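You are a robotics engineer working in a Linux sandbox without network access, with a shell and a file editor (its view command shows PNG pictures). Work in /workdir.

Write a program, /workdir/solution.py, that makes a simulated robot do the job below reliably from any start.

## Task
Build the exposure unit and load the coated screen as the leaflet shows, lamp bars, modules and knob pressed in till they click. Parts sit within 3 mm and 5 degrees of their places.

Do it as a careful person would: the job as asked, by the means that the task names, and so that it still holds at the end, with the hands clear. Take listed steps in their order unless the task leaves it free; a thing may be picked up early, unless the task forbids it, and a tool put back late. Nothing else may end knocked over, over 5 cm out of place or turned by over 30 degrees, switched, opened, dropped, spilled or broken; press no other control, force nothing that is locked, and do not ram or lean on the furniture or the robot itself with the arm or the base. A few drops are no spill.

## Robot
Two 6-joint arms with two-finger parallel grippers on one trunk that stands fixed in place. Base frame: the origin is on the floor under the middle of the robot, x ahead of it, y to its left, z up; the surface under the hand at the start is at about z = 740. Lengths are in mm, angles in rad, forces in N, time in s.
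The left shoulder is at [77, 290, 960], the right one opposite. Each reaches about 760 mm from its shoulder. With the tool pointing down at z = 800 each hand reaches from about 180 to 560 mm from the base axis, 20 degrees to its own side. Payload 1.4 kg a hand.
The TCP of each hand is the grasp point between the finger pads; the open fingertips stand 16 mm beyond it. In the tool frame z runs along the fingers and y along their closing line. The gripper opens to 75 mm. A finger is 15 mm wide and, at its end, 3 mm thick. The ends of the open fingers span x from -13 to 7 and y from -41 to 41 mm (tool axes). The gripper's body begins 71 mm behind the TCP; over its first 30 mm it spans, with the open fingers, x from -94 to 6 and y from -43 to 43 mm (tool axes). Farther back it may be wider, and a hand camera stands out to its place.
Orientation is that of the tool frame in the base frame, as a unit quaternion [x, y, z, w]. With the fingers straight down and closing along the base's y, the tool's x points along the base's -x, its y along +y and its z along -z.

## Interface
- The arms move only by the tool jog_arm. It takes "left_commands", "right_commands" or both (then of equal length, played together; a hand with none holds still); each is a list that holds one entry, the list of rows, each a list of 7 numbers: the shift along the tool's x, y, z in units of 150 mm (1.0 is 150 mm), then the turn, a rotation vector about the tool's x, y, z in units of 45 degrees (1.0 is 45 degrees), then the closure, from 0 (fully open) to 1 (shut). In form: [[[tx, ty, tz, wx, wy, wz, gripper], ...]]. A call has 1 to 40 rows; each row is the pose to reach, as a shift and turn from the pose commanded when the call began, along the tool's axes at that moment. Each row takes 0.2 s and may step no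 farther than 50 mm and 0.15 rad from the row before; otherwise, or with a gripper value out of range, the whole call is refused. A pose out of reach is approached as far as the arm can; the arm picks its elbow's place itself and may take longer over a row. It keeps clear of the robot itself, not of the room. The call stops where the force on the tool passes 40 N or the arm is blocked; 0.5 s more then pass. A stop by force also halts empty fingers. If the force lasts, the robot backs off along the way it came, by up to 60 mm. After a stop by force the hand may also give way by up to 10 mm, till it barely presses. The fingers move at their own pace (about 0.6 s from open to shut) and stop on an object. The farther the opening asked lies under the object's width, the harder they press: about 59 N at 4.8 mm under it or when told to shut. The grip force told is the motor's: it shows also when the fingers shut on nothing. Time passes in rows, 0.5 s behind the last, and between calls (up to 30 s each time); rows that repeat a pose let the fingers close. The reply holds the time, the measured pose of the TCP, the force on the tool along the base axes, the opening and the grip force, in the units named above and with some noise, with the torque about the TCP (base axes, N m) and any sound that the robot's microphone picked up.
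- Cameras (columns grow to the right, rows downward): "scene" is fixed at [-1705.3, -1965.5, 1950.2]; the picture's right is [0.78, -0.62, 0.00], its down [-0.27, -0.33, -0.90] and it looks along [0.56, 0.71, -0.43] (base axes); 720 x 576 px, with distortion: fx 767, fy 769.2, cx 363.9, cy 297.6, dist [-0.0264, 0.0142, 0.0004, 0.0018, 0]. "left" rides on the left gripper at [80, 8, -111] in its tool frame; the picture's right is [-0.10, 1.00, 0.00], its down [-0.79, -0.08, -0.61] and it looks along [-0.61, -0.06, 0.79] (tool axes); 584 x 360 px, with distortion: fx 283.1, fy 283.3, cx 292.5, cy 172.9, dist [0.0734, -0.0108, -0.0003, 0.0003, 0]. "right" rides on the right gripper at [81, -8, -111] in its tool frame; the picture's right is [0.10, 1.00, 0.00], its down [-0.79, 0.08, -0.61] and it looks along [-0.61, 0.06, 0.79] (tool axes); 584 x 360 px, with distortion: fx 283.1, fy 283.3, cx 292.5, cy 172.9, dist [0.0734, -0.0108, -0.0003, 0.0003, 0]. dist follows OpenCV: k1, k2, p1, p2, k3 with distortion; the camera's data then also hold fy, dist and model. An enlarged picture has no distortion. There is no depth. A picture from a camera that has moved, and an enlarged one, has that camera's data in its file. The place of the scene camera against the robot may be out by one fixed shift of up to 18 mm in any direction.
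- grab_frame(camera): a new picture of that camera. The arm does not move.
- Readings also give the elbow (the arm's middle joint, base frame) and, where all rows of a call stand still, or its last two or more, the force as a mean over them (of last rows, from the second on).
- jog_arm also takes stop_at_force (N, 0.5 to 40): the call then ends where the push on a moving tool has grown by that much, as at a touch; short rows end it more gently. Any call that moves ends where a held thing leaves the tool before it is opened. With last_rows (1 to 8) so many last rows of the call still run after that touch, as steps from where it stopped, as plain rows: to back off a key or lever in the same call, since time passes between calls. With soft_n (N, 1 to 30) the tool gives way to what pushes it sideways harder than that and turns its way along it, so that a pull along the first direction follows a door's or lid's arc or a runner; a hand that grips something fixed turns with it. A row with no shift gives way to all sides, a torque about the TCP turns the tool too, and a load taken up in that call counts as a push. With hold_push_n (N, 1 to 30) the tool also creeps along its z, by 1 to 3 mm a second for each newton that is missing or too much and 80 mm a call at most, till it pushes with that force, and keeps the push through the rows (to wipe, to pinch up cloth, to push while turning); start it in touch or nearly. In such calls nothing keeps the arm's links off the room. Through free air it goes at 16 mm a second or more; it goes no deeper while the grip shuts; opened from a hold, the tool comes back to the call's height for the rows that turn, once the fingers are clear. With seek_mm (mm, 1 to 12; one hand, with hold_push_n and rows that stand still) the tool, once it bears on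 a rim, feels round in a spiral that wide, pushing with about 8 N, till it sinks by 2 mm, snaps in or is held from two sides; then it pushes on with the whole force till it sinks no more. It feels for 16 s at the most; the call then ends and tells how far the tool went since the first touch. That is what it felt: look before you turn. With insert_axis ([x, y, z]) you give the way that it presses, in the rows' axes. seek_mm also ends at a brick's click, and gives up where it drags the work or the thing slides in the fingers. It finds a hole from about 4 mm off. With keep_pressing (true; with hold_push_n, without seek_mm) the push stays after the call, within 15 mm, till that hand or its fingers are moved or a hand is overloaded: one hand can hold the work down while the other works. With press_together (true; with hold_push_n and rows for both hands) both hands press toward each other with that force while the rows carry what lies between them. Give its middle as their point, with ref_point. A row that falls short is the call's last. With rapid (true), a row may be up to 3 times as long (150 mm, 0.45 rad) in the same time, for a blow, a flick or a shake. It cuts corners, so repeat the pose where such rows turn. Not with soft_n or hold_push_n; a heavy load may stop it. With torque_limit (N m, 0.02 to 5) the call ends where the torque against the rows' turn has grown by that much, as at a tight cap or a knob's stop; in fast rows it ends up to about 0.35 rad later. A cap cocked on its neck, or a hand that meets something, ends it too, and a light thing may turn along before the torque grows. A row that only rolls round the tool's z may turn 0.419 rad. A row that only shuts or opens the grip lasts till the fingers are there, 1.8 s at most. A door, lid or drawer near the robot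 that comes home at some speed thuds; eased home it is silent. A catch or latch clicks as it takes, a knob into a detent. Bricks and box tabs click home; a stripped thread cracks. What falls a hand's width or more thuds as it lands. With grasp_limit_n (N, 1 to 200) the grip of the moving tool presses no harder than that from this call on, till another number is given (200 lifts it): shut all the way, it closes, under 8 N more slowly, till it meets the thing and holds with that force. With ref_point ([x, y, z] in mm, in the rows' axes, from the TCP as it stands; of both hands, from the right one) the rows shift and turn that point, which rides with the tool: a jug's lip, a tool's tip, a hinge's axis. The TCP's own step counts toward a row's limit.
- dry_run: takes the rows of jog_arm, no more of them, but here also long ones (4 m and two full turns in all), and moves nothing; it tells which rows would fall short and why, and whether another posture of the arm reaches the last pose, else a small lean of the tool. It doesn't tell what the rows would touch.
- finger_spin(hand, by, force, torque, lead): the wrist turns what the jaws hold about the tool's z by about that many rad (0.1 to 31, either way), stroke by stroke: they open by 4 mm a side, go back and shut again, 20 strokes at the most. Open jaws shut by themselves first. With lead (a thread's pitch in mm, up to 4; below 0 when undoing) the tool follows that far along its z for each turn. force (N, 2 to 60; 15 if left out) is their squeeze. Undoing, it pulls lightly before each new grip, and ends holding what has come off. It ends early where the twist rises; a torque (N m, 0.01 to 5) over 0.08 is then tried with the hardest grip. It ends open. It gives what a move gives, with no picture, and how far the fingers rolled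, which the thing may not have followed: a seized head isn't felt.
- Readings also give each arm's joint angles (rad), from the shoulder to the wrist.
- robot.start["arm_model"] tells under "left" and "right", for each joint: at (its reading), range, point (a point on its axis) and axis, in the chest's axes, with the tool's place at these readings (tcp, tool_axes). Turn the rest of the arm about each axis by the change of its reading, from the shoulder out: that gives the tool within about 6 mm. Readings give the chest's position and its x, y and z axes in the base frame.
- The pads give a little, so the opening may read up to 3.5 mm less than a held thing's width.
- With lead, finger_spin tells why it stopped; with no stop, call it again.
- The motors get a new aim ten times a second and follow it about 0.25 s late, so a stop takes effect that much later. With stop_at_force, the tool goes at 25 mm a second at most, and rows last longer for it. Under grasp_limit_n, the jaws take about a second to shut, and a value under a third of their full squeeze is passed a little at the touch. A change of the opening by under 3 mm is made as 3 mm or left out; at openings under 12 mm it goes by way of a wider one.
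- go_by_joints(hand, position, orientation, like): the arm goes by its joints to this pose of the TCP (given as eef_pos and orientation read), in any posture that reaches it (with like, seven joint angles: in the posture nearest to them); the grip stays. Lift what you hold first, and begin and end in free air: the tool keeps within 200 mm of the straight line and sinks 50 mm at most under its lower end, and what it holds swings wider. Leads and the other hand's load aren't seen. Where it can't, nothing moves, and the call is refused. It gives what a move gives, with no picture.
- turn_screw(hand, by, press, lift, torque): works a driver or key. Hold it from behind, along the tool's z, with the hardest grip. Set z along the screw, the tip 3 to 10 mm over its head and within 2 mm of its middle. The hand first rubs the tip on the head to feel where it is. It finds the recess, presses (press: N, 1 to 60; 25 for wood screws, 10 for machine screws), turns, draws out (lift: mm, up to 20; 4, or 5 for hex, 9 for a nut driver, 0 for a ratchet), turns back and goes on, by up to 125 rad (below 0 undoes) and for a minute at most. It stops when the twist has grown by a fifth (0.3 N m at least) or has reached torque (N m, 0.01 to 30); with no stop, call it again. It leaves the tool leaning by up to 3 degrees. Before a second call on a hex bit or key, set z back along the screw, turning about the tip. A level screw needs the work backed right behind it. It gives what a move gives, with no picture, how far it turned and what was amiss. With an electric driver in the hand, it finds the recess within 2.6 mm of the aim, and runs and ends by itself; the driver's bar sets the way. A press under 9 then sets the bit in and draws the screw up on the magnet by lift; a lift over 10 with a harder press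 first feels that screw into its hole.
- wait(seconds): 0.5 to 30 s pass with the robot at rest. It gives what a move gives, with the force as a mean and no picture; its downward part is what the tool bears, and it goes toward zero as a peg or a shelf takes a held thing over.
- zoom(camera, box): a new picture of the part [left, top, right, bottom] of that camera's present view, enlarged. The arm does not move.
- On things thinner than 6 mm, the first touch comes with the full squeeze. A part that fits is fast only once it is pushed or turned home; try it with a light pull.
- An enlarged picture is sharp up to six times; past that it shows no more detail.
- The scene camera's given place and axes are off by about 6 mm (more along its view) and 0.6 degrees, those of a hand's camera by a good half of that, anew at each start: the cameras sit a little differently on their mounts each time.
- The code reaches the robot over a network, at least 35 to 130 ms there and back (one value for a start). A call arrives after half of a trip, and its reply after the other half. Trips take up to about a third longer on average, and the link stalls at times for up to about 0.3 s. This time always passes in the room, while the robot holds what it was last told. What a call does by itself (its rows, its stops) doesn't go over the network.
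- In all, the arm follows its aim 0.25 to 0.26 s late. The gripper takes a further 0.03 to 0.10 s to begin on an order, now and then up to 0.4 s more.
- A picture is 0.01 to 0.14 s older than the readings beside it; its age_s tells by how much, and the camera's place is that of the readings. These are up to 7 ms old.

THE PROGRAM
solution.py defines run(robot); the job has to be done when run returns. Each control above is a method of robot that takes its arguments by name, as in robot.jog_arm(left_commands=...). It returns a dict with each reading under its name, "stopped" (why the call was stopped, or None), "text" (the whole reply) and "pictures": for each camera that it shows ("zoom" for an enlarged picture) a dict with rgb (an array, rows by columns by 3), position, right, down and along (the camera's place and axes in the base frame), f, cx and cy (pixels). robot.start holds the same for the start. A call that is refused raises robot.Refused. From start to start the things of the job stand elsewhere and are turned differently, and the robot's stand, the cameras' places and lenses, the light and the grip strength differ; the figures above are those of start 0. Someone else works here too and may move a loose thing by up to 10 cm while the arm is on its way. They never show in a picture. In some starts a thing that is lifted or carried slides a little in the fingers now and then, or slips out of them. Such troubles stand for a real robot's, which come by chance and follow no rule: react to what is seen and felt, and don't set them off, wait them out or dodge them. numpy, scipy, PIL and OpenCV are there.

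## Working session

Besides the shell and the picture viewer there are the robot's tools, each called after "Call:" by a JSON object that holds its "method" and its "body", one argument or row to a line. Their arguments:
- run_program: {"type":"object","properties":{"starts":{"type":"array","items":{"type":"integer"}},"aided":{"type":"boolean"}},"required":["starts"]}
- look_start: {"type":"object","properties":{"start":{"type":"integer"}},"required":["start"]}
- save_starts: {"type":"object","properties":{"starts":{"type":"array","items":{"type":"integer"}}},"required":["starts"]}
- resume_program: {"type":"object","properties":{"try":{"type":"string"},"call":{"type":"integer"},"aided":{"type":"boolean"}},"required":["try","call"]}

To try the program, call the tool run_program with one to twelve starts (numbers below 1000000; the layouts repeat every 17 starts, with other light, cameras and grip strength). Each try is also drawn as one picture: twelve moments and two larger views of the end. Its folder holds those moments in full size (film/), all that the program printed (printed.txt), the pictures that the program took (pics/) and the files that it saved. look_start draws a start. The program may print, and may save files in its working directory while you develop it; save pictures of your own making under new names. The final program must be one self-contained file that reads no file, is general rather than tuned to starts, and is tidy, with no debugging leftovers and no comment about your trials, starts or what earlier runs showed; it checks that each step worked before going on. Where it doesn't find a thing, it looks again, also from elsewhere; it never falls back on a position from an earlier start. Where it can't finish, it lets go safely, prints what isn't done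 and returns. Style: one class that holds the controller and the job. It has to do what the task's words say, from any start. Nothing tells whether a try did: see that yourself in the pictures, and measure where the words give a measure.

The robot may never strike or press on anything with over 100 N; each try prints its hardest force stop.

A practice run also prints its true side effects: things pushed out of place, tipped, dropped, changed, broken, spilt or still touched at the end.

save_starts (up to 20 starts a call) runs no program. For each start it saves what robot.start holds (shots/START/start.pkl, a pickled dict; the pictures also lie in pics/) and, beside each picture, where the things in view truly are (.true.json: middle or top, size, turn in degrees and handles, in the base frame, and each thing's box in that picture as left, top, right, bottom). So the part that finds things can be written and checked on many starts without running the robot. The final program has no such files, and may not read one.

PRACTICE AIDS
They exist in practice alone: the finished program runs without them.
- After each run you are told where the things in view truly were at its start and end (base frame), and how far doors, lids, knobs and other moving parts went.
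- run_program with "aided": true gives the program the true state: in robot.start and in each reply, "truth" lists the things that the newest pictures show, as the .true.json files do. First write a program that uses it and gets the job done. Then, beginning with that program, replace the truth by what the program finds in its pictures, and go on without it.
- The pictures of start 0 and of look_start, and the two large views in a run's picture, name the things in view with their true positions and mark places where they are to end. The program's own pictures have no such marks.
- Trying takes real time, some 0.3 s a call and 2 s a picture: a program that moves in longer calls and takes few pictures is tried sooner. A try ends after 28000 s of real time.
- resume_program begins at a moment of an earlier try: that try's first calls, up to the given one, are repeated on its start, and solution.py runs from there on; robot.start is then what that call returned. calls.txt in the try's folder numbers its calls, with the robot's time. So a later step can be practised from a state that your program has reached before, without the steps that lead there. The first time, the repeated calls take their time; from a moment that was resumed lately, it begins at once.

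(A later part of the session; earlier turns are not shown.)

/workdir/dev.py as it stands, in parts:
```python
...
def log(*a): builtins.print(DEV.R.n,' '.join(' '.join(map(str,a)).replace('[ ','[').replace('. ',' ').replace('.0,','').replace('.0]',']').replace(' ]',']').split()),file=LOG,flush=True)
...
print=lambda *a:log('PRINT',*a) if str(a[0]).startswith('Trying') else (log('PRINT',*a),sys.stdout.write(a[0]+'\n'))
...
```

```bash
cd /workdir && sed -n 1,275p src/h_handle.py
```

```text
    # ------------------------------------------------------------ handling parts

    def refit(self, pictures, thing, *spread, bare=False):
        """Fits a thing near its known pose, the case with its pane unless bare; spreads as in stiffness."""
        T, model = self.place_of(thing), SHAPES['unit' if thing is self.case and self.loading and not bare else thing.kind]
        views = self.views(pictures, thing.kind, T, thing)
        fits = [fit(views, model, T, stiffness(*spread), (*coarse, 1.2, .7, .5, .4)) for coarse in ((), (4, 2.8, 1.8))]
        return max(fits, key=lambda found: found.merit - (norm((found.T - T)[:2, 3]) / spread[0]) ** 2)

    def correct(self, arm, miss, pivot):
        """Moves the hand's aim by what a point of it was seen to miss."""
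        self.settle(arm, nudged(tool_pose(arm, arm.aim), miss, pivot))

    def close_up(self, arm, thing):
        model = SHAPES[thing.kind]
        return self.snap(arm, apply(self.place_of(thing), model.centre), norm(model.size) / 2 + 12)

    def grip(self, arm, thing, stance):
        """Steers the fingers round a part by sight, shuts them, and measures how it sits between them."""
        model, down = SHAPES[thing.kind], way_in(stance['tool'])
        gap = min(45, apply(thing.T, model.corners)[:, 2].max() + 24 - stance['tool'][2, 3])
        round_from_above = not PARTS[thing.kind].period and abs(thing.T[2, 2]) > .9
        self.call_up(arm)
        arm.opening = min(75, stance['width'] + stance['margin'])
        self.approach(arm, shift(-gap * down) @ stance['tool'])
        for _ in range(3):
            found = self.refit([self.close_up(arm, thing)], thing, 5, 5, .7, .5, .5, .1 if round_from_above else 4)
            if found.score < (.55 if norm((found.T - thing.T)[:2, 3]) < 4 else .64):
                raise Setback(f'the {thing.kind} is no longer where it was')
            tool = found.T @ inv(thing.T) @ stance['tool']
            miss = difference(shift(-gap * down) @ tool, tool_pose(arm, arm.q), PADS)
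            self.correct(arm, miss, PADS)
            if norm(miss[:2]) < stance['margin'] / 4:
                break
        if thing.seat is not None:
            self.case.T = shift((found.T - thing.T)[:3, 3] * [1, 1, 0]) @ self.case.T
        self.step(arm, (gap - 5) * down, 6)
        self.creep(arm, tool, down)
        if down @ (tool - tool_pose(arm, arm.q))[:3, 3] > 7:
            for other in self.things:
                other.unsure |= other.seat is None and norm((other.T - thing.T)[:2, 3]) < 90 + SHAPES[other.kind].size[0] / 2
            self.slide(arm, shift(-(gap + 10) * down) @ tool)
            raise Setback(f'something is in the way to the {thing.kind}')
        self.set_opening(arm, 0, 4)
        if not -np.clip(.11 * stance['width'], 3.8, 5) < arm.width - stance['width'] < 3:
            raise Setback(f'the fingers did not get the {thing.kind}')
        along_pads = difference(inv(tool_pose(arm, arm.q)) @ tool, np.eye(4), PADS) * [1, 0, 1, 0, 1, 0]
        arm.held, arm.grasp, thing.seat = thing, nudged(np.eye(4), along_pads, PADS) @ stance['grasp'], None
        arm.grasp = self.fit_grasp(arm, [self.close_up(arm, thing)], grounded=True)
        arm.point = apply(arm.grasp, model.centre)

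    def lift(self, arm):
        part = PARTS[arm.held.kind]
        self.step(arm, 8 * Z, 3, part.weight * Z)
        self.step(arm, max(30, part.entry) * Z)

    def let_go(self, arm, margin=8):
        """Opens the fingers and draws them out."""
        if arm.held:
            arm.held.T, arm.held = self.place_of(arm.held), None
        self.set_opening(arm, min(75, arm.width + margin + 2))
        arm.point = PADS
        self.step(arm, -35 * way_in(tool_pose(arm, arm.aim)), 7, np.zeros(3))

    def land(self, arm, move):
        """Lowers the held part onto what is under it, and hands its weight over."""
        self.step(arm, move, 2.5)
        self.play(arm, [arm.aim] * 2, push=np.zeros(3))

    def fit_grasp(self, arm, pictures, grounded=False):
        """Fits the held part between the pads, where pictures tell little about its distance.

        While it stands on the ground its height is known; afterwards a change has to show clearly to be believed."""
        thing, tools = arm.held, [tool_pose(arm, picture.q) for picture in pictures]
        model, down = SHAPES[thing.kind], way_in(tools[0]) @ tools[0][:3, :3]
        views = [self.views([picture], thing.kind, tool @ arm.grasp, thing, tool)[0] for picture, tool in zip(pictures, tools)]
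        level = np.cross(Y, down)

        def trial(doubt, slides, turns, *guesses):
            turns = np.diag(turns) * DEG
            modes = np.block([[np.diag(slides) @ [level, Y, down], np.zeros((3, 3))],
                              [np.cross(turns, apply(arm.grasp, model.centre) - PADS), turns]])
            fits = [fit(views, model, guess @ arm.grasp, np.linalg.inv(modes.T @ modes),
                        (2.5, 1.7, 1.2, .7, .5, .4), arm.grasp) for guess in (np.eye(4), *guesses)]
            return [(found.merit - doubt * len(views), found) for found in fits]

        if grounded:
            trials = trial(0, (3, .5, .1), (.5, .5, .7), *shift(np.outer([-3, 3], level)))
        else:
            trials = [*trial(0, (.03, .1, .03), (.1, .1, .1)),
                      *trial(4, (.03, .1, 4), (.1, .1, .1), *shift(np.outer([-3, 3, 7], down))),
                      *trial(35 if thing.kind == 'fan' else 13, (2 if model.size[0] > 100 else .03, .5, 2), (2, 5, 1),
                             *(about(PADS, ry(swing)) for swing in (-18, -8, 8, 18))),
                      *trial(35 if thing.kind == 'fan' else 15, (4, .3, 6), (1, 2, .5),
                             *shift(lattice([-3, 3], [0], [0, 6]) @ [level, Y, down]))]
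            if thing.kind in ('pane', 'screen'):
                trials += trial(2.5, (3, .1, .03), (.1, .1, .1), *shift(np.outer([-3, 3], level)))
        found = max(trials, key=lambda entry: entry[0])[1]
        return found.T if found.score > (.5 if grounded else .65) else arm.grasp

    def check_grasp(self, arm):
        """Follows a part that has slid in the fingers; as what lies behind it can feign that, it has to show from three places."""
        pictures, corners = [self.close_up(arm, arm.held)], SHAPES[arm.held.kind].corners
        grasp = self.fit_grasp(arm, pictures)
        if norm(apply(grasp, corners) - apply(arm.grasp, corners), axis=1).max() > 1:
            tool = tool_pose(arm, arm.aim)
            moves = [25 * Z, 25 * Z + 20 * unit((arm.links.base - tool[:3, 3]) @ tool[:3, 1] * tool[:3, 1] * [1, 1, 0])]
            for move in moves:
                self.step(arm, move)
                pictures.append(self.close_up(arm, arm.held))
            grasp = self.fit_grasp(arm, pictures)
            for move in moves[::-1]:
                self.step(arm, -move)
        arm.grasp = grasp

    def set_down(self, arm, stance):
        """Puts the held part on the bench; one that is to drop from an edge onto its face is pressed down a little."""
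        self.travel(arm, readings_for(arm, shift(25 * Z) @ stance['tool']))
        self.check_grasp(arm)
        self.settle(arm, shift(10 * Z) @ stance['tool'] @ stance['grasp'] @ inv(arm.grasp))
        self.land(arm, -12.5 * Z)
        if stance['margin'] == NARROW[0][1]:
            self.step(arm, -3 * Z, 1, -3 * Z)
        self.let_go(arm, stance['margin'])

    def seated(self, *kinds):
        return [thing for kind in kinds for thing in self.things if thing.kind == kind and thing.seat is not None]

    def landmarks(self):
        """What tells where the case is; the last is the nearest to the work."""
        return [self.case, *self.seated('pane')] if self.loading else [self.case]

    def sight_seat(self, arm, seat):
        """Looks past the held part for its place, and follows the case by what shows of it."""
        radius = max(norm(SHAPES[arm.held.kind].size[:2]) / 2 + 45, 120 * self.loading)
        picture, goal = self.snap(arm, self.place_of(arm.held)[:3, 3], radius), None
        for mark in self.landmarks():
            found = self.refit([picture], mark, 3, 3, 1, .3, .3, 1.5)
            if found.score > .55 and found.sought > 20:
                goal = found.T @ inv(self.place_of(mark)) @ self.case.T @ seat
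                self.case.T = levelled(goal, TABLE + seat[2, 3]) @ inv(seat)
        if goal is None:
            raise Setback('the case is no longer where it was')
        return goal

    def line_up(self, arm, seat, aside):
        """Steers the held part by sight to just over its place, and returns how far over."""
        thing, part = arm.held, PARTS[arm.held.kind]
        foot = lattice([-.5, .5], [-.5, .5], [0]) * SHAPES[thing.kind].size * bool(part.period)
        for look in range(7):
            goal = shift((part.entry + HOVER) * Z + aside) @ self.sight_seat(arm, seat)
            off = apply(goal, foot) - apply(self.place_of(thing), foot)
            if norm(off[:, :2], axis=1).max() < .5 + .15 * look and np.abs(off[:, 2]).max() < 3:
                return HOVER - off[:, 2].mean()
            miss = difference(goal, self.place_of(thing))
            self.correct(arm, miss * (1 if norm(miss[:3]) > 4 else .6), arm.grasp[:3, 3])
        return HOVER

    def press_home(self, arm, goal, most):
        """Presses harder and harder until the part clicks; if it does not, takes it higher, clear of the socket's rim."""
        thing, width = arm.held, arm.width
        for force in np.linspace(9, most, 5):
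            if not self.clicked:
                self.bear(arm, -force * Z)
        self.bear(arm, -4 * Z)
        in_socket = (inv(goal) @ self.place_of(thing))[2, 3] < 5
        self.bear(arm, np.zeros(3))
        tool, rise = tool_pose(arm, arm.q), SHAPES[thing.kind].size[2] + 2.5 - apply(inv(arm.grasp), PADS)[2]
        if in_socket and not self.clicked:
            self.set_opening(arm, width + 6)
            self.creep(arm, shift(min(rise, 2.8) * Z) @ tool, Z)
        if in_socket and not self.clicked:
            self.set_opening(arm, 0)
            arm.grasp = shift((tool - tool_pose(arm, arm.q))[2, 3] * tool[2, :3]) @ arm.grasp
            if arm.width < width / 2:
                raise Setback(f'the fingers lost the {thing.kind}')
        return self.clicked

    def within_play(self, kind, seat, play):
        """A seat, brought this near to the middle of the seated part under it and turned with that."""
        base = self.seated(kind)[0].seat
        x, y, z = (inv(base) @ seat)[:3, 3]
        return base @ shift((*np.clip([x, y], -play, play), z))

    def lower(self, arm, seat, landed=0):
        """Steers a part that has play in its place down to the very middle of it; tells whether it got down."""
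        thing, limit, near = arm.held, np.inf, .6 if landed else 1
        if thing.kind == 'screen':
            seat, near = self.within_play('pane', seat, 1.2), near + .4
        for _ in range(12):
            miss = difference(self.sight_seat(arm, seat), self.place_of(thing))[:3]
            height, aside = -miss[2], np.clip(.6 * miss, -3, 3) * [1, 1, 0]
            if height > limit:
                return False
            if height > 11:
                self.step(arm, aside - 9 * Z, 2.5)
                limit = height - 2
                continue
            if landed and norm(miss[:2]) < near + .15 * landed:
                break
            if landed:
                self.step(arm, 9 * Z, 3, PARTS[thing.kind].weight * Z)
                self.correct(arm, np.r_[aside - 2 * Z, 0, 0, 0], PADS)
            self.land(arm, -7 * Z if landed else aside - (max(height, 0) + 1.5) * Z)
            landed, limit = landed + 1, 2.7 if thing.kind == 'screen' else 7
        return True

    def insert(self, arm, seat):
        """Puts the held part into its place; where it lands on the rim, that tells its true distance for the next try."""
        thing, part, most = arm.held, PARTS[arm.held.kind], 26
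        mouth, middle = part.entry - (1.8 if part.clicks else 3), seat
        if self.loading:
            below, play = {'screen': ('pane', .4), 'pad': ('screen', 1), 'weight': ('pad', 0)}[thing.kind]
            seat = self.within_play(below, seat, play)
        self.approach(arm, shift((part.entry + 15) * Z) @ self.case.T @ seat @ inv(arm.grasp))
        ahead = unit(np.cross(tool_pose(arm, arm.q)[:3, 1], Z))
        for along, across in ((0, 0), (0, 0), (1, 0), (-1, 0), (0, 1), (0, -1), (2, 0), (-2, 0)):
            self.check_grasp(arm)
            gap = self.line_up(arm, seat, 1.1 * (along * ahead + across * np.cross(Z, ahead)))
            for depth in (gap + 7.5, 3, 3)[:1 if part.clicks else 3]:
                self.step(arm, -depth * Z, 2)
                if part.clicks:
                    self.bear(arm, -4 * Z)
                goal = self.sight_seat(arm, seat)
                *aside, height = (inv(goal) @ self.place_of(thing))[:3, 3]
                if height < mouth or norm(aside) > 1.5:
                    break
            if part.clicks and (height < mouth or height < part.entry + 1 and norm(aside) < 1.2 or self.clicked):
                self.step(arm, -max(height, 0) * Z, 4)
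                if self.press_home(arm, goal, most):
                    return
                most = min(most + 3, 33)
            elif height >= mouth:
                ray = arm.eye[:3, 3] - arm.grasp[:3, 3]
                ray /= max(.4 * norm(ray), tool_pose(arm, arm.q)[2, :3] @ ray)
                arm.grasp = shift(np.clip(part.entry - .5 - height, -3, 3) * ray * (SHAPES[thing.kind].size[1] < 45)) @ arm.grasp
            elif not self.loading:
                return self.land(arm, -(max(height, 0) + 1.5) * Z)
            elif self.lower(arm, middle):
                return
            self.bear(arm, part.weight * Z)
            self.step(arm, (part.entry + HOVER + 4 - (inv(goal) @ self.place_of(thing))[2, 3]) * Z, 4)
            self.settle(arm, shift((part.entry + HOVER) * Z) @ goal @ inv(arm.grasp))
        raise Setback(f'the {thing.kind} does not go in')

    def check_seated(self, thing, seat):
        """Measures from several sides whether a part sits in its place, and where it and the loose ones under it sit."""
        middle = SHAPES[thing.kind].centre
        pictures = self.look_round(apply(self.place_of(thing), middle), 70 if thing.kind == 'post' else 105, 2 + self.loading)
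        for mark, spread in zip(self.landmarks(), ((6, 6, 3, .7, .7, 2), (3, 3, 3, .7, .7, 1.5))):
            fits = [self.refit([picture], mark, *spread) for picture in pictures]
            for picture, found in zip(pictures, fits):
                picture.T = self.place_of(mark) @ inv(found.T) @ picture.T
            pictures = [picture for picture, found in zip(pictures, fits) if found.score > .55]
            if len(pictures) < 2:
                raise Setback('the case is no longer where it was')
        for glass in self.landmarks()[1:]:
            # The pane has play on the posts and may have been nudged.
            before = self.place_of(glass)
            seen = inv(self.refit(pictures, self.case, 2, 2, .05, .01, .01, 1, bare=True).T) @ before
            glass.seat = levelled(nudged(glass.seat, .7 * difference(seen, glass.seat), (0, 0, 0)), PANE)
            for picture in pictures:
                picture.T = self.place_of(glass) @ inv(before) @ picture.T
        found = self.refit(pictures, thing, 3, 3, 3, 1.5, 1.5, 3)
        off = difference(inv(self.case.T) @ found.T, seat, middle)
        aside, proud = 9 if self.loading else 3, 6 if thing.kind in ('pad', 'weight') else 3
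        if found.score < .5 or norm(off[:2]) > aside or off[2] > proud or norm(off[3:5]) > 4 * DEG:
            thing.T, thing.seat = found.T, None
            raise Setback(f'the {thing.kind} does not sit in its place')
        for other in self.seated('screen', 'pad', 'weight') or [thing]:
            found = self.refit(pictures, other, 1.5, 1.5, .2, .1, .1, 1.5) if self.loading else found
            other.seat = levelled(inv(self.case.T) @ found.T, other.seat[2, 3])

    def centre(self, plan):
        """Checks a part that was let go in its place, and sets it anew as long as the load sits off the middle.
```

```bash
cd /workdir && sed -n '743,757p' runs/053_start430/calls.txt | cut -c1-330; ls runs/053_start430 | head; cat lg.sh; cat show.py | head -50
```

```text
743 1335.3 s zoom
744 1337.2 s jog_arm
745 1337.3 s zoom
746 1339.3 s jog_arm
747 1339.5 s zoom
748 1342.1 s jog_arm
749 1343.1 s jog_arm
750 1344.6 s jog_arm
751 1346.2 s jog_arm
752 1348.6 s jog_arm
753 1348.7 s zoom
754 1351.0 s jog_arm
755 1351.1 s zoom
756 1353.6 s jog_arm
757 1353.7 s zoom
calls.txt
dev.pkl
film
film.png
log.txt
pics
printed.txt
solution.py
#!/bin/bash
# lg.sh RUN first last [width]
awk -v a=$2 -v b=$3 '$1>=a&&$1<=b' /workdir/runs/$1/log.txt | grep -v " state\| insert$\|PRINT\|lined" | sed 's/true //' | cut -c1-${4:-105}
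"""show.py RUN first last [cols] [scale]: pictures of a dev run with their fits"""
import sys,pickle,cv2,numpy as np,glob
D=pickle.load(open(glob.glob(f'/workdir/runs/{sys.argv[1]}/dev.pkl')[0],'rb'));ns=[]
for r in sys.argv[2].split(','):
    a,*b=map(int,r.split('-'));ns+=[n for n in D['pics'] if a<=n<=(b or [a])[0]]
cols=int(sys.argv[3]) if len(sys.argv)>3 else 3;sc=float(sys.argv[4]) if len(sys.argv)>4 else min(1.5,2.6/cols);ims=[]
for n in ns:
    im=cv2.imdecode(D['pics'][n][0],1);im=cv2.resize(im,None,fx=sc,fy=sc,interpolation=cv2.INTER_AREA if sc<1 else cv2.INTER_CUBIC);tags=[]
    for _,tag,k,px,g in D['shots']:
        if k==n:
            tags.append(tag)
            for u,c in zip(px,g):cv2.circle(im,tuple((((u+.5)*sc-.5)*16).astype(int)),12,((255,255,0) if tag=='held' else (0,255,0)) if c>.2 else (0,0,255),-1,cv2.LINE_AA,4)
    cv2.putText(im,f'{n} '+' '.join(dict.fromkeys(tags)),(3,12),0,.42,(0,255,255),1);ims.append(im)
h=max(i.shape[0] for i in ims);w=max(i.shape[1] for i in ims);M=np.zeros((-(-len(ims)//cols)*h,min(cols,len(ims))*w,3),np.uint8)
for k,i in enumerate(ims):M[k//cols*h:k//cols*h+i.shape[0],k%cols*w:k%cols*w+i.shape[1]]=i
cv2.imwrite('/workdir/m.png',M)
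```

```bash
cd /workdir && python3 show.py 053_start430 727-755 3 && awk '$1>=736&&$1<=756' runs/053_start430/log.txt | cut -c1-220 | grep -v " state"
```

```text
736 shut w 14.6 want 16.0 at [511.5 512.2 785.6] truth true [524 505 784] y-99 T0
737 grasp1 1.00 n24 [-1.5 -0.5 -0.2 -0.4 0.9 -0.1]
737 picked post w 14.6 sag [-0.1 0.7 -1.5 -0.2 0.1 0.3]
739 insert
743 see 0.88 [2.9 -0.1 37.7 -0.3 -0.3 0.1] true [328 169 827] y-84 T1
745 see 0.87 [-0 0.5 25.9 0.3 0.1 -0] true [325 170 815] y-84 T0
745 lined
747 see 0.90 [0.7 0.2 18.7 0.2 0.1 0] true [326 169 807] y-84 T1
750 >> ['heard: thud']
755 refit post 0.37 n136 [-1.8 -5.1 -5.5 3.4 1.5 0.3]
755 SETBACK in check_seated the post does not sit in its place
755 PRINT Trying again, as the post does not sit in its place.
```

View /workdir/m.png

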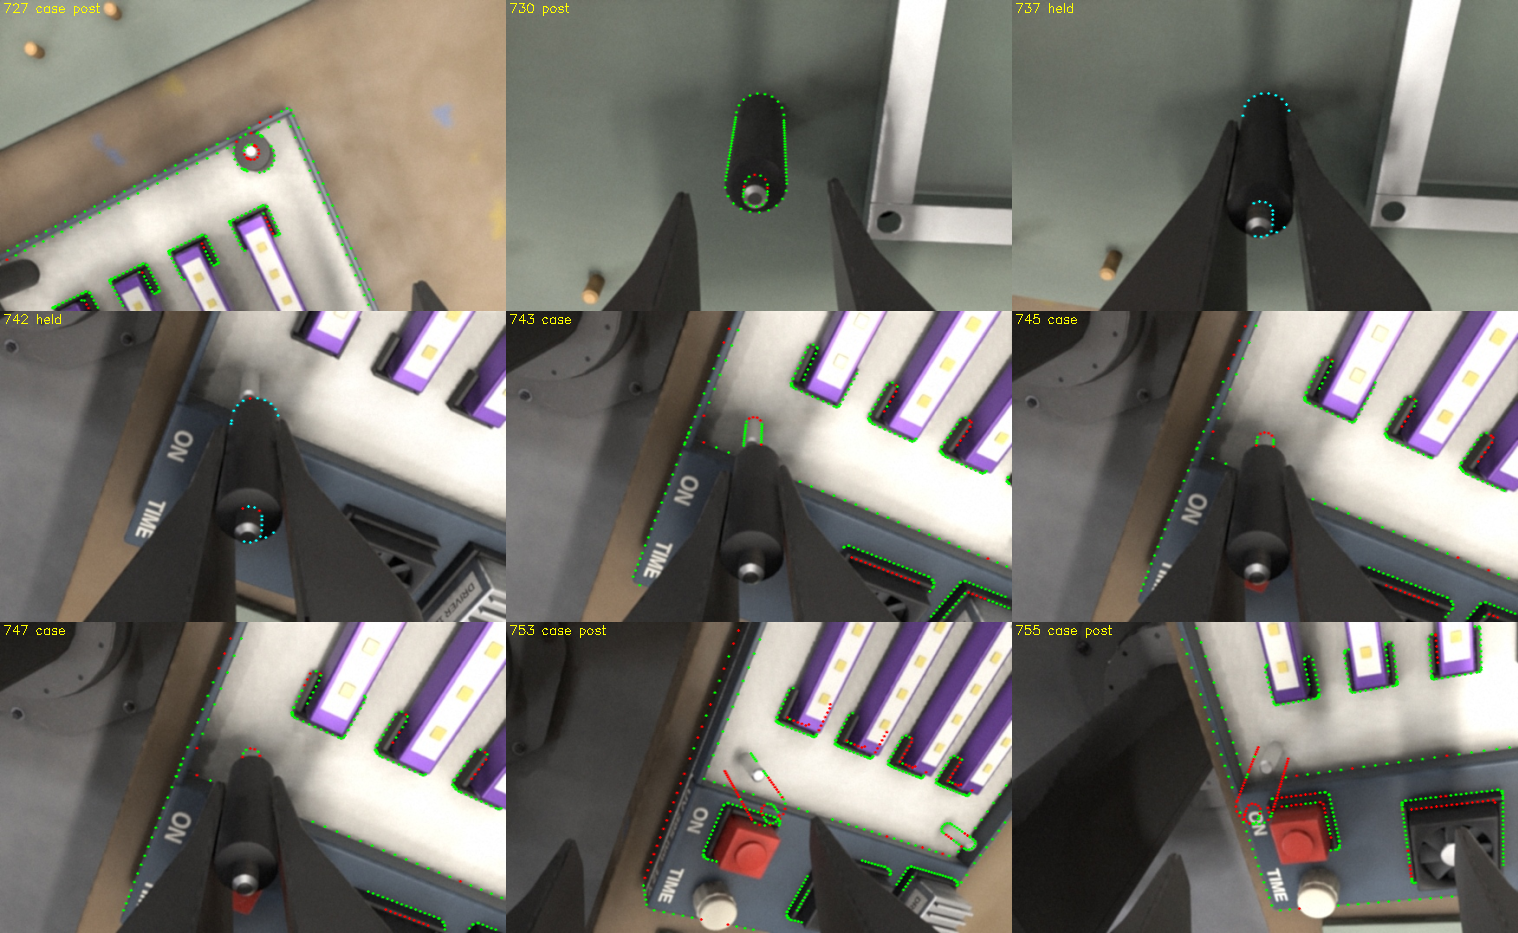

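```bash
cd /workdir && sed -n '/^PARTS/,/^}/p' src/b_shapes.py; grep -n "post" src/b_shapes.py | head -20; grep -n "^HOVER\|^PADS\|^TABLE\|^PANE" src/*.py; cat > t23.py <<'E'
import re,glob,numpy as np,sys
rows=[]
for f in sorted(glob.glob('runs/0[45]*_start*/log.txt')):
    kind=None;cur=[]
    for l in open(f):
        m=re.match(r'(\d+) picked (\w+)',l)
        if m:
            if cur:rows.append((f,n0,cur))
            kind=m[2];cur=[];n0=m[1]
        m=re.match(r'(\d+) see [\d.]+ \[([^\]]*)\] true \[([^\]]*)\]',l)
        if m and kind=='post':
            e=np.array(m[2].split(),float);t=np.array(m[3].split(),float)
            cur.append((e[2],t[2]-783,t[0],t[1]))
    if cur:rows.append((f,n0,cur))
d=np.array([c[0][1]-c[0][0] for f,n,c in rows]);print(len(d),d.mean(),d.std(),np.percentile(d,[0,1,5,50,95,99,100]))
for f,n,c in rows:
    if abs(c[0][1]-c[0][0])>3.2:print(f[5:-8],n,[(round(a,1),int(b)) for a,b,_,_ in c],c[-1][2:])
E
python3 t23.py
```

```text
PARTS = {
    'screen': traits([PINK, PLY], 180, 9, by_rim(70, 55, 15.5, 17, 18.5), weight=1),
    'pane': traits([GREY], 180, 7.3, by_rim(86, 71, 8.5, 10.5), weight=2.7),
    'pad': traits([PLY, BLACK, WHITE], 180, 17,
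                  [*across('any', 14.5, 48), ('z', 20.7, (48, 0, 10.35)), ('z', 20.7, (0, 33, 10.35))], weight=.7),
    'bar': traits([PURPLE, WHITE], 180, 6.6, [*across('y', 14, .5, 10, 12.5), ('z', 15.4, (0, -10, 7.7))], 4, [rx(90)], True),
    'weight': traits([BLACK, SHEEN], 0, 41.3, across('y', 52, 12), weight=3),
    'fan': traits([BLACK], 90, 5.5, across('y', 40, 9.5, 12.5, 15.5, 18.5) + across('y', 40, 10, 14, along=8), clicks=True),
    'switch': traits([RED], 90, 5.5, across('y', 24, 11, 14.5, 18), 1, [rx(90)], True),
    'driver': traits([GREY, CREAM], 180, 5.5,
                     across('y', 30, 12, 17.5) + across('x', 50, 12, 17.5) + across('y', 30, 13, 19, along=12), clicks=True),
    'knob': traits([CREAM, WHITE], 0, 11, across('y', 21.8, 9, 11.5), 1, [rx(90)], True),
    'post': traits([BLACK, SHEEN], 0, 23, across('y', 16, 32, 46) + across('z', 63, 31.5), 4, [rx(90), rx(52), rx(36)]),
}
178:    'post': shape(cylinder(0, 0, 8, 0, 55.7, 'dark'), cylinder(0, 0, 3, 55.7, 63, 'steel', .7)),
227:    'post': traits([BLACK, SHEEN], 0, 23, across('y', 16, 32, 46) + across('z', 63, 31.5), 4, [rx(90), rx(52), rx(36)]),
232:                                  for kind in ('fan', 'driver', 'knob', 'switch')], ('post', POST_PLACES)]
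src/a_geom.py:20:TABLE = 740.0
src/b_shapes.py:234:HOVER = 4
src/c_vision.py:245:PADS = 9 * Z
286 1.7458041958041957 1.1402213701073702 [-1.4   -0.73   0.3    1.7    3.575  4.76  10.6  ]
042_start153 724 [(np.float64(37.3), 41), (np.float64(26.7), 30), (np.float64(20.5), 24), (np.float64(15.8), 19)] (np.float64(419.0), np.float64(-2.0))
042_start157 495 [(np.float64(37.6), 41), (np.float64(27.0), 30), (np.float64(16.0), 19)] (np.float64(274.0), np.float64(177.0))
042_start159 596 [(np.float64(38.3), 43), (np.float64(29.1), 33), (np.float64(21.2), 25), (np.float64(20.9), 25), (np.float64(20.6), 25), (np.float64(27.9), 30), (np.float64(27.4), 29), (np.float64(27.7), 29), (np.float64(16.3), 18)] (np.float64(326.0), np.float64(127.0))
042_start159 698 [(np.float64(40.2), 44), (np.float64(29.0), 32), (np.float64(28.3), 32), (np.float64(20.3), 24), (np.float64(20.0), 24), (np.float64(20.2), 24), (np.float64(31.3), 33), (np.float64(26.1), 27), (np.float64(28.7), 30), (np.float64(27.1), 28), (np.float64(15.9), 17)] (np.float64(467.0), np.float64(-46.0))
042_start164 602 [(np.float64(36.4), 40), (np.float64(25.5), 28), (np.float64(27.8), 31), (np.float64(15.5), 19)] (np.float64(308.0), np.float64(230.0))
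042_start164 630 [(np.float64(35.4), 39), (np.float64(25.6), 29), (np.float64(28.5), 32), (np.float64(29.8), 33), (np.float64(27.3), 31), (np.float64(21.6), 25), (np.float64(21.9), 25), (np.float64(21.7), 25), (np.float64(24.8), 27), (np.float64(17.1), 19)] (np.float64(450.0), np.float64(238.0))
043_start200 647 [(np.float64(36.9), 41), (np.float64(27.5), 31), (np.float64(26.5), 30), (np.float64(26.9), 30), (np.float64(19.6), 24)] (np.float64(282.0), np.float64(65.0))
043_start200 679 [(np.float64(37.0), 41), (np.float64(25.8), 29), (np.float64(19.8), 24)] (np.float64(445.0), np.float64(124.0))
043_start205 957 [(np.float64(36.8), 40), (np.float64(28.5), 31), (np.float64(27.1), 30), (np.float64(24.9), 28), (np.float64(27.5), 30), (np.float64(19.7), 22)] (np.float64(428.0), np.float64(1.0))
045_start220 900 [(np.float64(35.7), 39), (np.float64(30.1), 34), (np.float64(27.8), 31), (np.float64(20.7), 24), (np.float64(13.3), 16)] (np.float64(460.0), np.float64(140.0))
045_start225 511 [(np.float64(35.5), 39), (np.float64(29.3), 32), (np.float64(27.3), 31), (np.float64(21.8), 25), (np.float64(25.1), 27), (np.float64(29.7), 31), (np.float64(27.2), 30), (np.float64(16.1), 18)] (np.float64(421.0), np.float64(178.0))
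045_start227 767 [(np.float64(40.2), 44), (np.float64(24.8), 29), (np.float64(27.0), 31), (np.float64(15.6), 20)] (np.float64(322.0), np.float64(-47.0))
045_start230 899 [(np.float64(40.4), 44), (np.float64(25.9), 29), (np.float64(27.4), 31), (np.float64(27.0), 30), (np.float64(21.5), 25), (np.float64(21.4), 25), (np.float64(21.4), 25), (np.float64(28.0), 30), (np.float64(15.2), 17)] (np.float64(484.0), np.float64(163.0))
047_start314 650 [(np.float64(38.2), 42), (np.float64(28.1), 32), (np.float64(25.2), 29), (np.float64(29.7), 33), (np.float64(25.8), 30), (np.float64(20.9), 25), (np.float64(20.8), 25), (np.float64(20.8), 25), (np.float64(27.2), 29), (np.float64(27.3), 30), (np.float64(28.8), 31), (np.float64(27.3), 29), (np.float64(16.3), 18)] (np.float64(461.0), np.float64(181.0))
047_start328 849 [(np.float64(35.4), 39), (np.float64(28.7), 32), (np.float64(27.1), 31), (np.float64(17.1), 21)] (np.float64(473.0), np.float64(167.0))
050_start341 688 [(np.float64(38.8), 42), (np.float64(26.6), 30), (np.float64(26.6), 30), (np.float64(26.9), 30), (np.float64(21.8), 25), (np.float64(21.5), 25), (np.float64(21.8), 25), (np.float64(26.7), 29), (np.float64(26.7), 29), (np.float64(22.3), 25), (np.float64(22.4), 25), (np.float64(22.5), 25), (np.float64(26.1), 28), (np.float64(26.0), 29), (np.float64(25.9), 28), (np.float64(27.7), 30), (np.float64(21.5), 24), (np.float64(21.5), 24), (np.float64(12.7), 15)] (np.float64(427.0), np.float64(0.0))
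053_start404 564 [(np.float64(35.9), 40), (np.float64(27.1), 31), (np.float64(27.6), 31), (np.float64(27.9), 32), (np.float64(15.1), 19)] (np.float64(283.0), np.float64(65.0))
053_start416 638 [(np.float64(32.4), 43), (np.float64(25.5), 36), (np.float64(26.7), 37), (np.float64(25.5), 36), (np.float64(18.9), 29)] (np.float64(466.0), np.float64(9.0))
053_start430 695 [(np.float64(38.6), 42), (np.float64(26.3), 30), (np.float64(21.1), 25), (np.float64(21.1), 25), (np.float64(20.9), 25), (np.float64(26.6), 28), (np.float64(26.9), 29), (np.float64(18.7), 21)] (np.float64(467.0), np.float64(340.0))
053_start430 737 [(np.float64(37.7), 44), (np.float64(25.9), 32), (np.float64(18.7), 24)] (np.float64(326.0), np.float64(169.0))
053_start435 555 [(np.float64(38.8), 42), (np.float64(25.5), 29), (np.float64(27.2), 31), (np.float64(20.5), 24), (np.float64(20.4), 24), (np.float64(20.3), 24), (np.float64(27.5), 29), (np.float64(25.5), 27), (np.float64(27.2), 28), (np.float64(26.3), 28), (np.float64(17.5), 18)] (np.float64(442.0), np.float64(96.0))
053_start435 636 [(np.float64(35.9), 41), (np.float64(27.5), 33), (np.float64(26.1), 31), (np.float64(19.6), 25)] (np.float64(441.0), np.float64(-48.0))
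```

```bash
cd /workdir && cat src/f_move.py | sed -n 1,147p
```

```text
    # ------------------------------------------------------------ moving

    def obstacles(self, *skip):
        heights = self.surface(*skip)
        near = widened(heights, 2)
        wide = widened(near, 4)
        return Record(heights=heights, near=near, wide=wide, far=widened(wide, 10))

    @staticmethod
    def leeway(arm, q):
        """How far the joints are from their limits and the elbow from stretching, in rad."""
        return np.minimum(np.minimum(q - arm.links.range[:, 0], arm.links.range[:, 1] - q).min(-1), q[..., 2] + .95)

    @staticmethod
    def within_reach(arm, q):
        low, high = (arm.links.range + [.02, -.02]).T
        return np.clip(q, np.r_[low[:2], -1.15, low[3:]], high)

    @staticmethod
    def clearance(arm, T, heights):
        """Room in mm that the hand's bulk has over a surface and beside the robot, the parked arm and the wall."""
        bulk = apply(T, BULK)
        x, y = bulk[..., 0], bulk[..., 1] * SIDE[arm.name]
        beside = np.min([x - 172, np.hypot(x - 60, y - 300) - 90, arm.wall - y, np.hypot(x - 130, y + 400) - 200], axis=(0, -1))
        forearm = arm.wall - 85 - apply(T, arm.links.wrist)[..., 1] * SIDE[arm.name]
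        return np.min([headroom(heights, bulk) - 3, 3 * beside, 3 * forearm], axis=0)

    def play(self, arm, path, openings=None, trim=None, push=None):
        """Sends joint angles as rows, led by a trim and by what a steadily changing push needs.

        A call that is cut short is a setback."""
        path, trim = np.array(path), arm.trim if trim is None else trim
        pushes = np.linspace(arm.push, arm.push if push is None else push, len(path) + 1)[1:]
        poses = forward(arm.links, self.within_reach(arm, path + trim + strain(arm.links, path, pushes, arm.point)))
        openings = np.broadcast_to(arm.opening if openings is None else openings, len(poses))
        while len(poses):
            steps = inv(arm.command) @ poses[:40]
            turns = rotvec(steps[:, :3, :3])
            count = max(1, np.cumprod(norm(turns, axis=1) < 2).sum())
            rows = np.c_[steps[:, :3, 3] / 150, turns / (45 * DEG), np.clip(1 - openings[:40] / 75, 0, 1)][:count]
            reply = self.call('jog_arm', **{arm.name + '_commands': [rows.tolist()]})
            self.take_readings(reply)
            arm.command, arm.opening = poses[count - 1], openings[count - 1]
            if reply['stopped'] or 'out of reach' in reply['text']:
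                self.rebase(arm)
                arm.astray, reason = True, reply['stopped'] or 'out of reach'
                if not arm.opening or 'left the tool' not in reason:
                    raise Setback(f'the {arm.name} arm was stopped ({reason})')
            else:
                poses, openings = poses[count:], openings[count:]
        arm.aim, arm.trim, arm.push = self.within_reach(arm, path[-1]), trim, pushes[-1]

    @staticmethod
    def sweep(arm, start, end, stride=40):
        """Evenly spaced joint angles, eased in at the end, that keep within the limits of a row."""
        poses = forward(arm.links, np.linspace(start, end, 21))
        steps = inv(poses[:-1]) @ poses[1:]
        count = 20 * max(norm(steps[:, :3, 3], axis=1).max() / stride, norm(rotvec(steps[:, :3, :3]), axis=1).max() / .12)
        share = np.cumsum([.5, *[1] * int(count), .5])
        return start + (end - start) * (share / share[-1])[:, None]

    def slide(self, arm, T, stride=12, push=None):
        """Moves the fingers along a straight line."""
        start = tool_pose(arm, arm.aim)
        step = difference(T, start)
        count = 1 + int(max(norm(step[:3]) / stride, norm(step[3:]) / .08))
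        path = readings_for(arm, np.array([nudged(start, step * (k + 1) / count, (0, 0, 0)) for k in range(count)]))
        self.play(arm, path, push=push)

    def step(self, arm, move, stride=12, push=None):
        self.slide(arm, shift(move) @ tool_pose(arm, arm.aim), stride, push)

    def creep(self, arm, T, way):
        """Edges on along a way until the readings show the fingers level with T."""
        for _ in range(3):
            rest = way @ (T - tool_pose(arm, arm.q))[:3, 3]
            if rest < .8:
                return
            self.step(arm, min(rest, 5) * way, 2)

    def bear(self, arm, push):
        """Stays where the hand has got to and pushes there with this force."""
        rows = 2 + int(max(norm(push - arm.push) / 2, np.abs(arm.q - arm.aim).max() / .03))
        self.play(arm, np.linspace(arm.aim, arm.q, rows + 1)[1:], trim=np.zeros(6), push=push)

    def settle(self, arm, T):
        """Goes to T nearby so that friction holds each joint back as it will on the way down from there."""
        q = readings_for(arm, T)
        if self.leeway(arm, q) < -.1:
            raise Setback(f'the {arm.name} arm does not reach')
        lead = LAG * np.where(readings_for(arm, shift(-10 * Z) @ T) - q < -LAG, -1, 1)
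        self.play(arm, [*self.sweep(arm, arm.aim, q - 2.5 * lead, 12), *(q - k * lead for k in (2.5, 1, .4, 0))], trim=.6 * lead)

    def travel(self, arm, goal):
        """Goes to joint angles through free air; away from both ends it stays above anything that may stand loose.

        While the places of all parts are known, a load is carried low, so that it would not fall far."""
        obstacles, routes = self.obstacles(), []
        floor = TABLE + (18 if arm.held and not any(map(self.missing, PARTS)) else 62)

        def raised(q, height):
            lifted = q + np.array([0, -1, 0, 1, 0, 0]) * height / norm(forward(arm.links, q)[:2, 3] - arm.links.base[:2])
            return self.within_reach(arm, lifted)

        for first, last in sorted(np.ndindex(10, 10), key=sum):
            stops = [arm.aim, *(raised(q, 16 * k) for q, k in ((arm.aim, first), (goal, last)) if k), goal]
            poses = tool_pose(arm, np.vstack([np.linspace(a, b, 30) for a, b in zip(stops, stops[1:])]))
            points = np.hstack([fingers_at(poses, arm.width), fingers_at(poses, arm.opening)])
            if arm.held:
                points = np.hstack([points, apply(poses @ arm.grasp, SHAPES[arm.held.kind].edges['point'][::3])])
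            away = norm(poses[:, None, :2, 3] - poses[[0, -1], :2, 3], axis=2).min(1)
            room = np.min([self.clearance(arm, poses, obstacles.far), 3 * (points[..., 0].min(1) - 125),
                           *(np.where(away < ends, 99, headroom(heights, points))
                             for ends, heights in ((3, obstacles.near), (6, obstacles.wide), (12, obstacles.far))),
                           np.where(away < 35, 99, points[..., 2].min(1) - floor)], axis=0)
            routes.append(((np.minimum(away, 22) - room).max(), stops))
            if routes[-1][0] <= 0:
                break
        stops = min(routes, key=lambda route: route[0])[1]
        path = [*np.vstack([self.sweep(arm, a, b, 25 if arm.held else 40) for a, b in zip(stops, stops[1:])]), goal]
        self.play(arm, path, trim=np.zeros(6))
        if arm.astray and not arm.held:
            arm.astray = False
            self.take_readings(self.call('go_by_joints', hand=arm.name, position=arm.command[:3, 3].tolist(), like=arm.angles,
                                         orientation=Rotation.from_matrix(arm.command[:3, :3]).as_quat().tolist()))

    def approach(self, arm, T):
        self.travel(arm, readings_for(arm, shift(10 * Z) @ T))
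        self.settle(arm, T)

    @staticmethod
    def polar(arm, bearing, reach, height, lean=0):
        """Joint angles for the fingers pointing down, at a bearing toward the arm's own side."""
        swing = rz(bearing * SIDE[arm.name])
        return joints(arm.links, pose(swing @ ry(-lean) @ DOWN, np.r_[arm.links.base[:2], height] + reach * swing @ X))

    def park(self, arm):
        goal = self.polar(arm, 35, 250, 960)
        if np.abs(goal - arm.aim).max() > .05:
            self.travel(arm, goal)

    def call_up(self, arm):
        """Gives an arm the bench to itself."""
        for other in self.arms.values():
            if other is not arm:
                self.park(other)
```

```bash
cd /workdir && awk '$1>=625&&$1<=668' runs/053_start416/log.txt | cut -c1-150 | grep -v " state"; echo; awk '$1>=625&&$1<=664' runs/053_start435/log.txt | cut -c1-150 | grep -v " state"; python3 show.py 053_start416 630-660 4 0.65
```

```text
627 refit post 0.86 n158 [0.2 0.4 -1.1 0.1 0.1 9]
627 check post [-0.5 0.1 0] true [-0 0.] 0.86
627 plan post 1.1 l@[566 288 790] tilt14 ask0 m16 -> l@[468 11 794] tilt14 ask0 m8
630 refit post 1.00 n82 [-0.9 1.7 -0 -0.3 -0.1 0]
630 correct [-2.3 3.4 -2.6 0.2 0.6 -0]
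632 refit post 1.00 n82 [-1.1 1.2 -0.1 -0.2 0.1 0]
632 correct [-0.1 -0.8 1.7 -0.3 -0.2 0.1]
637 shut w 14.9 want 16.0 at [562.4 290.9 788.3] truth true [560 291 781] y105 T0
638 grasp1 0.94 n27 [1.1 0 0.3 -0.3 -0.3 -0.2]
638 picked post w 14.9 sag [-0.9 0.7 1.1 0 -0.2 0.2]
640 insert
644 grasp1 0.95 n26 [-0.1 -0.3 0.4 -0 2.8 0]
648 grasp3 0.72 n30 [-2.4 -0.5 8.8 0.2 -0.2 0.1]
651 see 0.96 [2.2 2.4 32.4 -0.1 -0.9 0.4] true [466 11 826] y-82 T3
653 see 0.90 [-2.5 -0.5 25.5 0 0.5 -0.2] true [462 8 819] y-83 T4
655 see 0.97 [-1.1 -0.8 26.7 -0 0.2 -0.2] true [464 7 820] y-83 T4
657 see 0.98 [-0.4 0.6 25.5 0.1 -0 -0.1] true [464 9 819] y-83 T3
657 lined
659 see 0.96 [1.4 0.4 18.9 0.1 -0.3 0] true [466 9 812] y-83 T3
667 check post [0 0.6 0] true [0 0.] 0.93
667 move_case [396.4 52.5 740] y-89.9 T0.0 -> [474 49.9 740] y-89.9 T0.0

627 inspect post 0.99 [418.5 -348.7 780.4] y5.0 T0.2 true [415 -350 780] y-153 T0
627 plan post 0.9 r@[419 -347 790] tilt7 ask0 m16 -> r@[445 -40 794] tilt7 ask0 m8
631 refit post 0.99 n82 [-0 1.3 -0.5 0.2 0.2 0]
631 correct [0.2 2 -0.5 0.3 0.3 0.1]
635 shut w 14.8 want 16.0 at [417.3 -346.5 789.2] truth true [414 -350 781] y-153 T0
636 grasp1 0.93 n35 [0.5 -0 0.1 0.1 -0 0]
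636 picked post w 14.8 sag [-1.6 -1 -0.2 -0.2 0.2 0.2]
638 insert
641 grasp1 0.99 n33 [-0 -0 0 -0.2 -5 -0]
645 grasp3 0.75 n39 [-0.5 0 3.4 0.1 -0.1 0]
648 see 0.89 [2 0.3 35.9 0 -0.2 0.3] true [445 -46 824] y-110 T5
650 see 0.94 [0.9 -0.4 27.5 0 -0.2 -0] true [444 -47 816] y-110 T5
652 see 0.93 [0.1 0.4 26.1 0.3 -0.1 0] true [443 -46 814] y-110 T5
652 lined
654 see 0.94 [-2.2 -1.4 19.6 -0.2 0.4 -0] true [441 -48 808] y-110 T5
662 refit post 0.59 n162 [-2 1.7 -1.1 0.5 -7.9 -2.1]
662 SETBACK in check_seated the post does not sit in its place
662 PRINT Trying again, as the post does not sit in its place.
```

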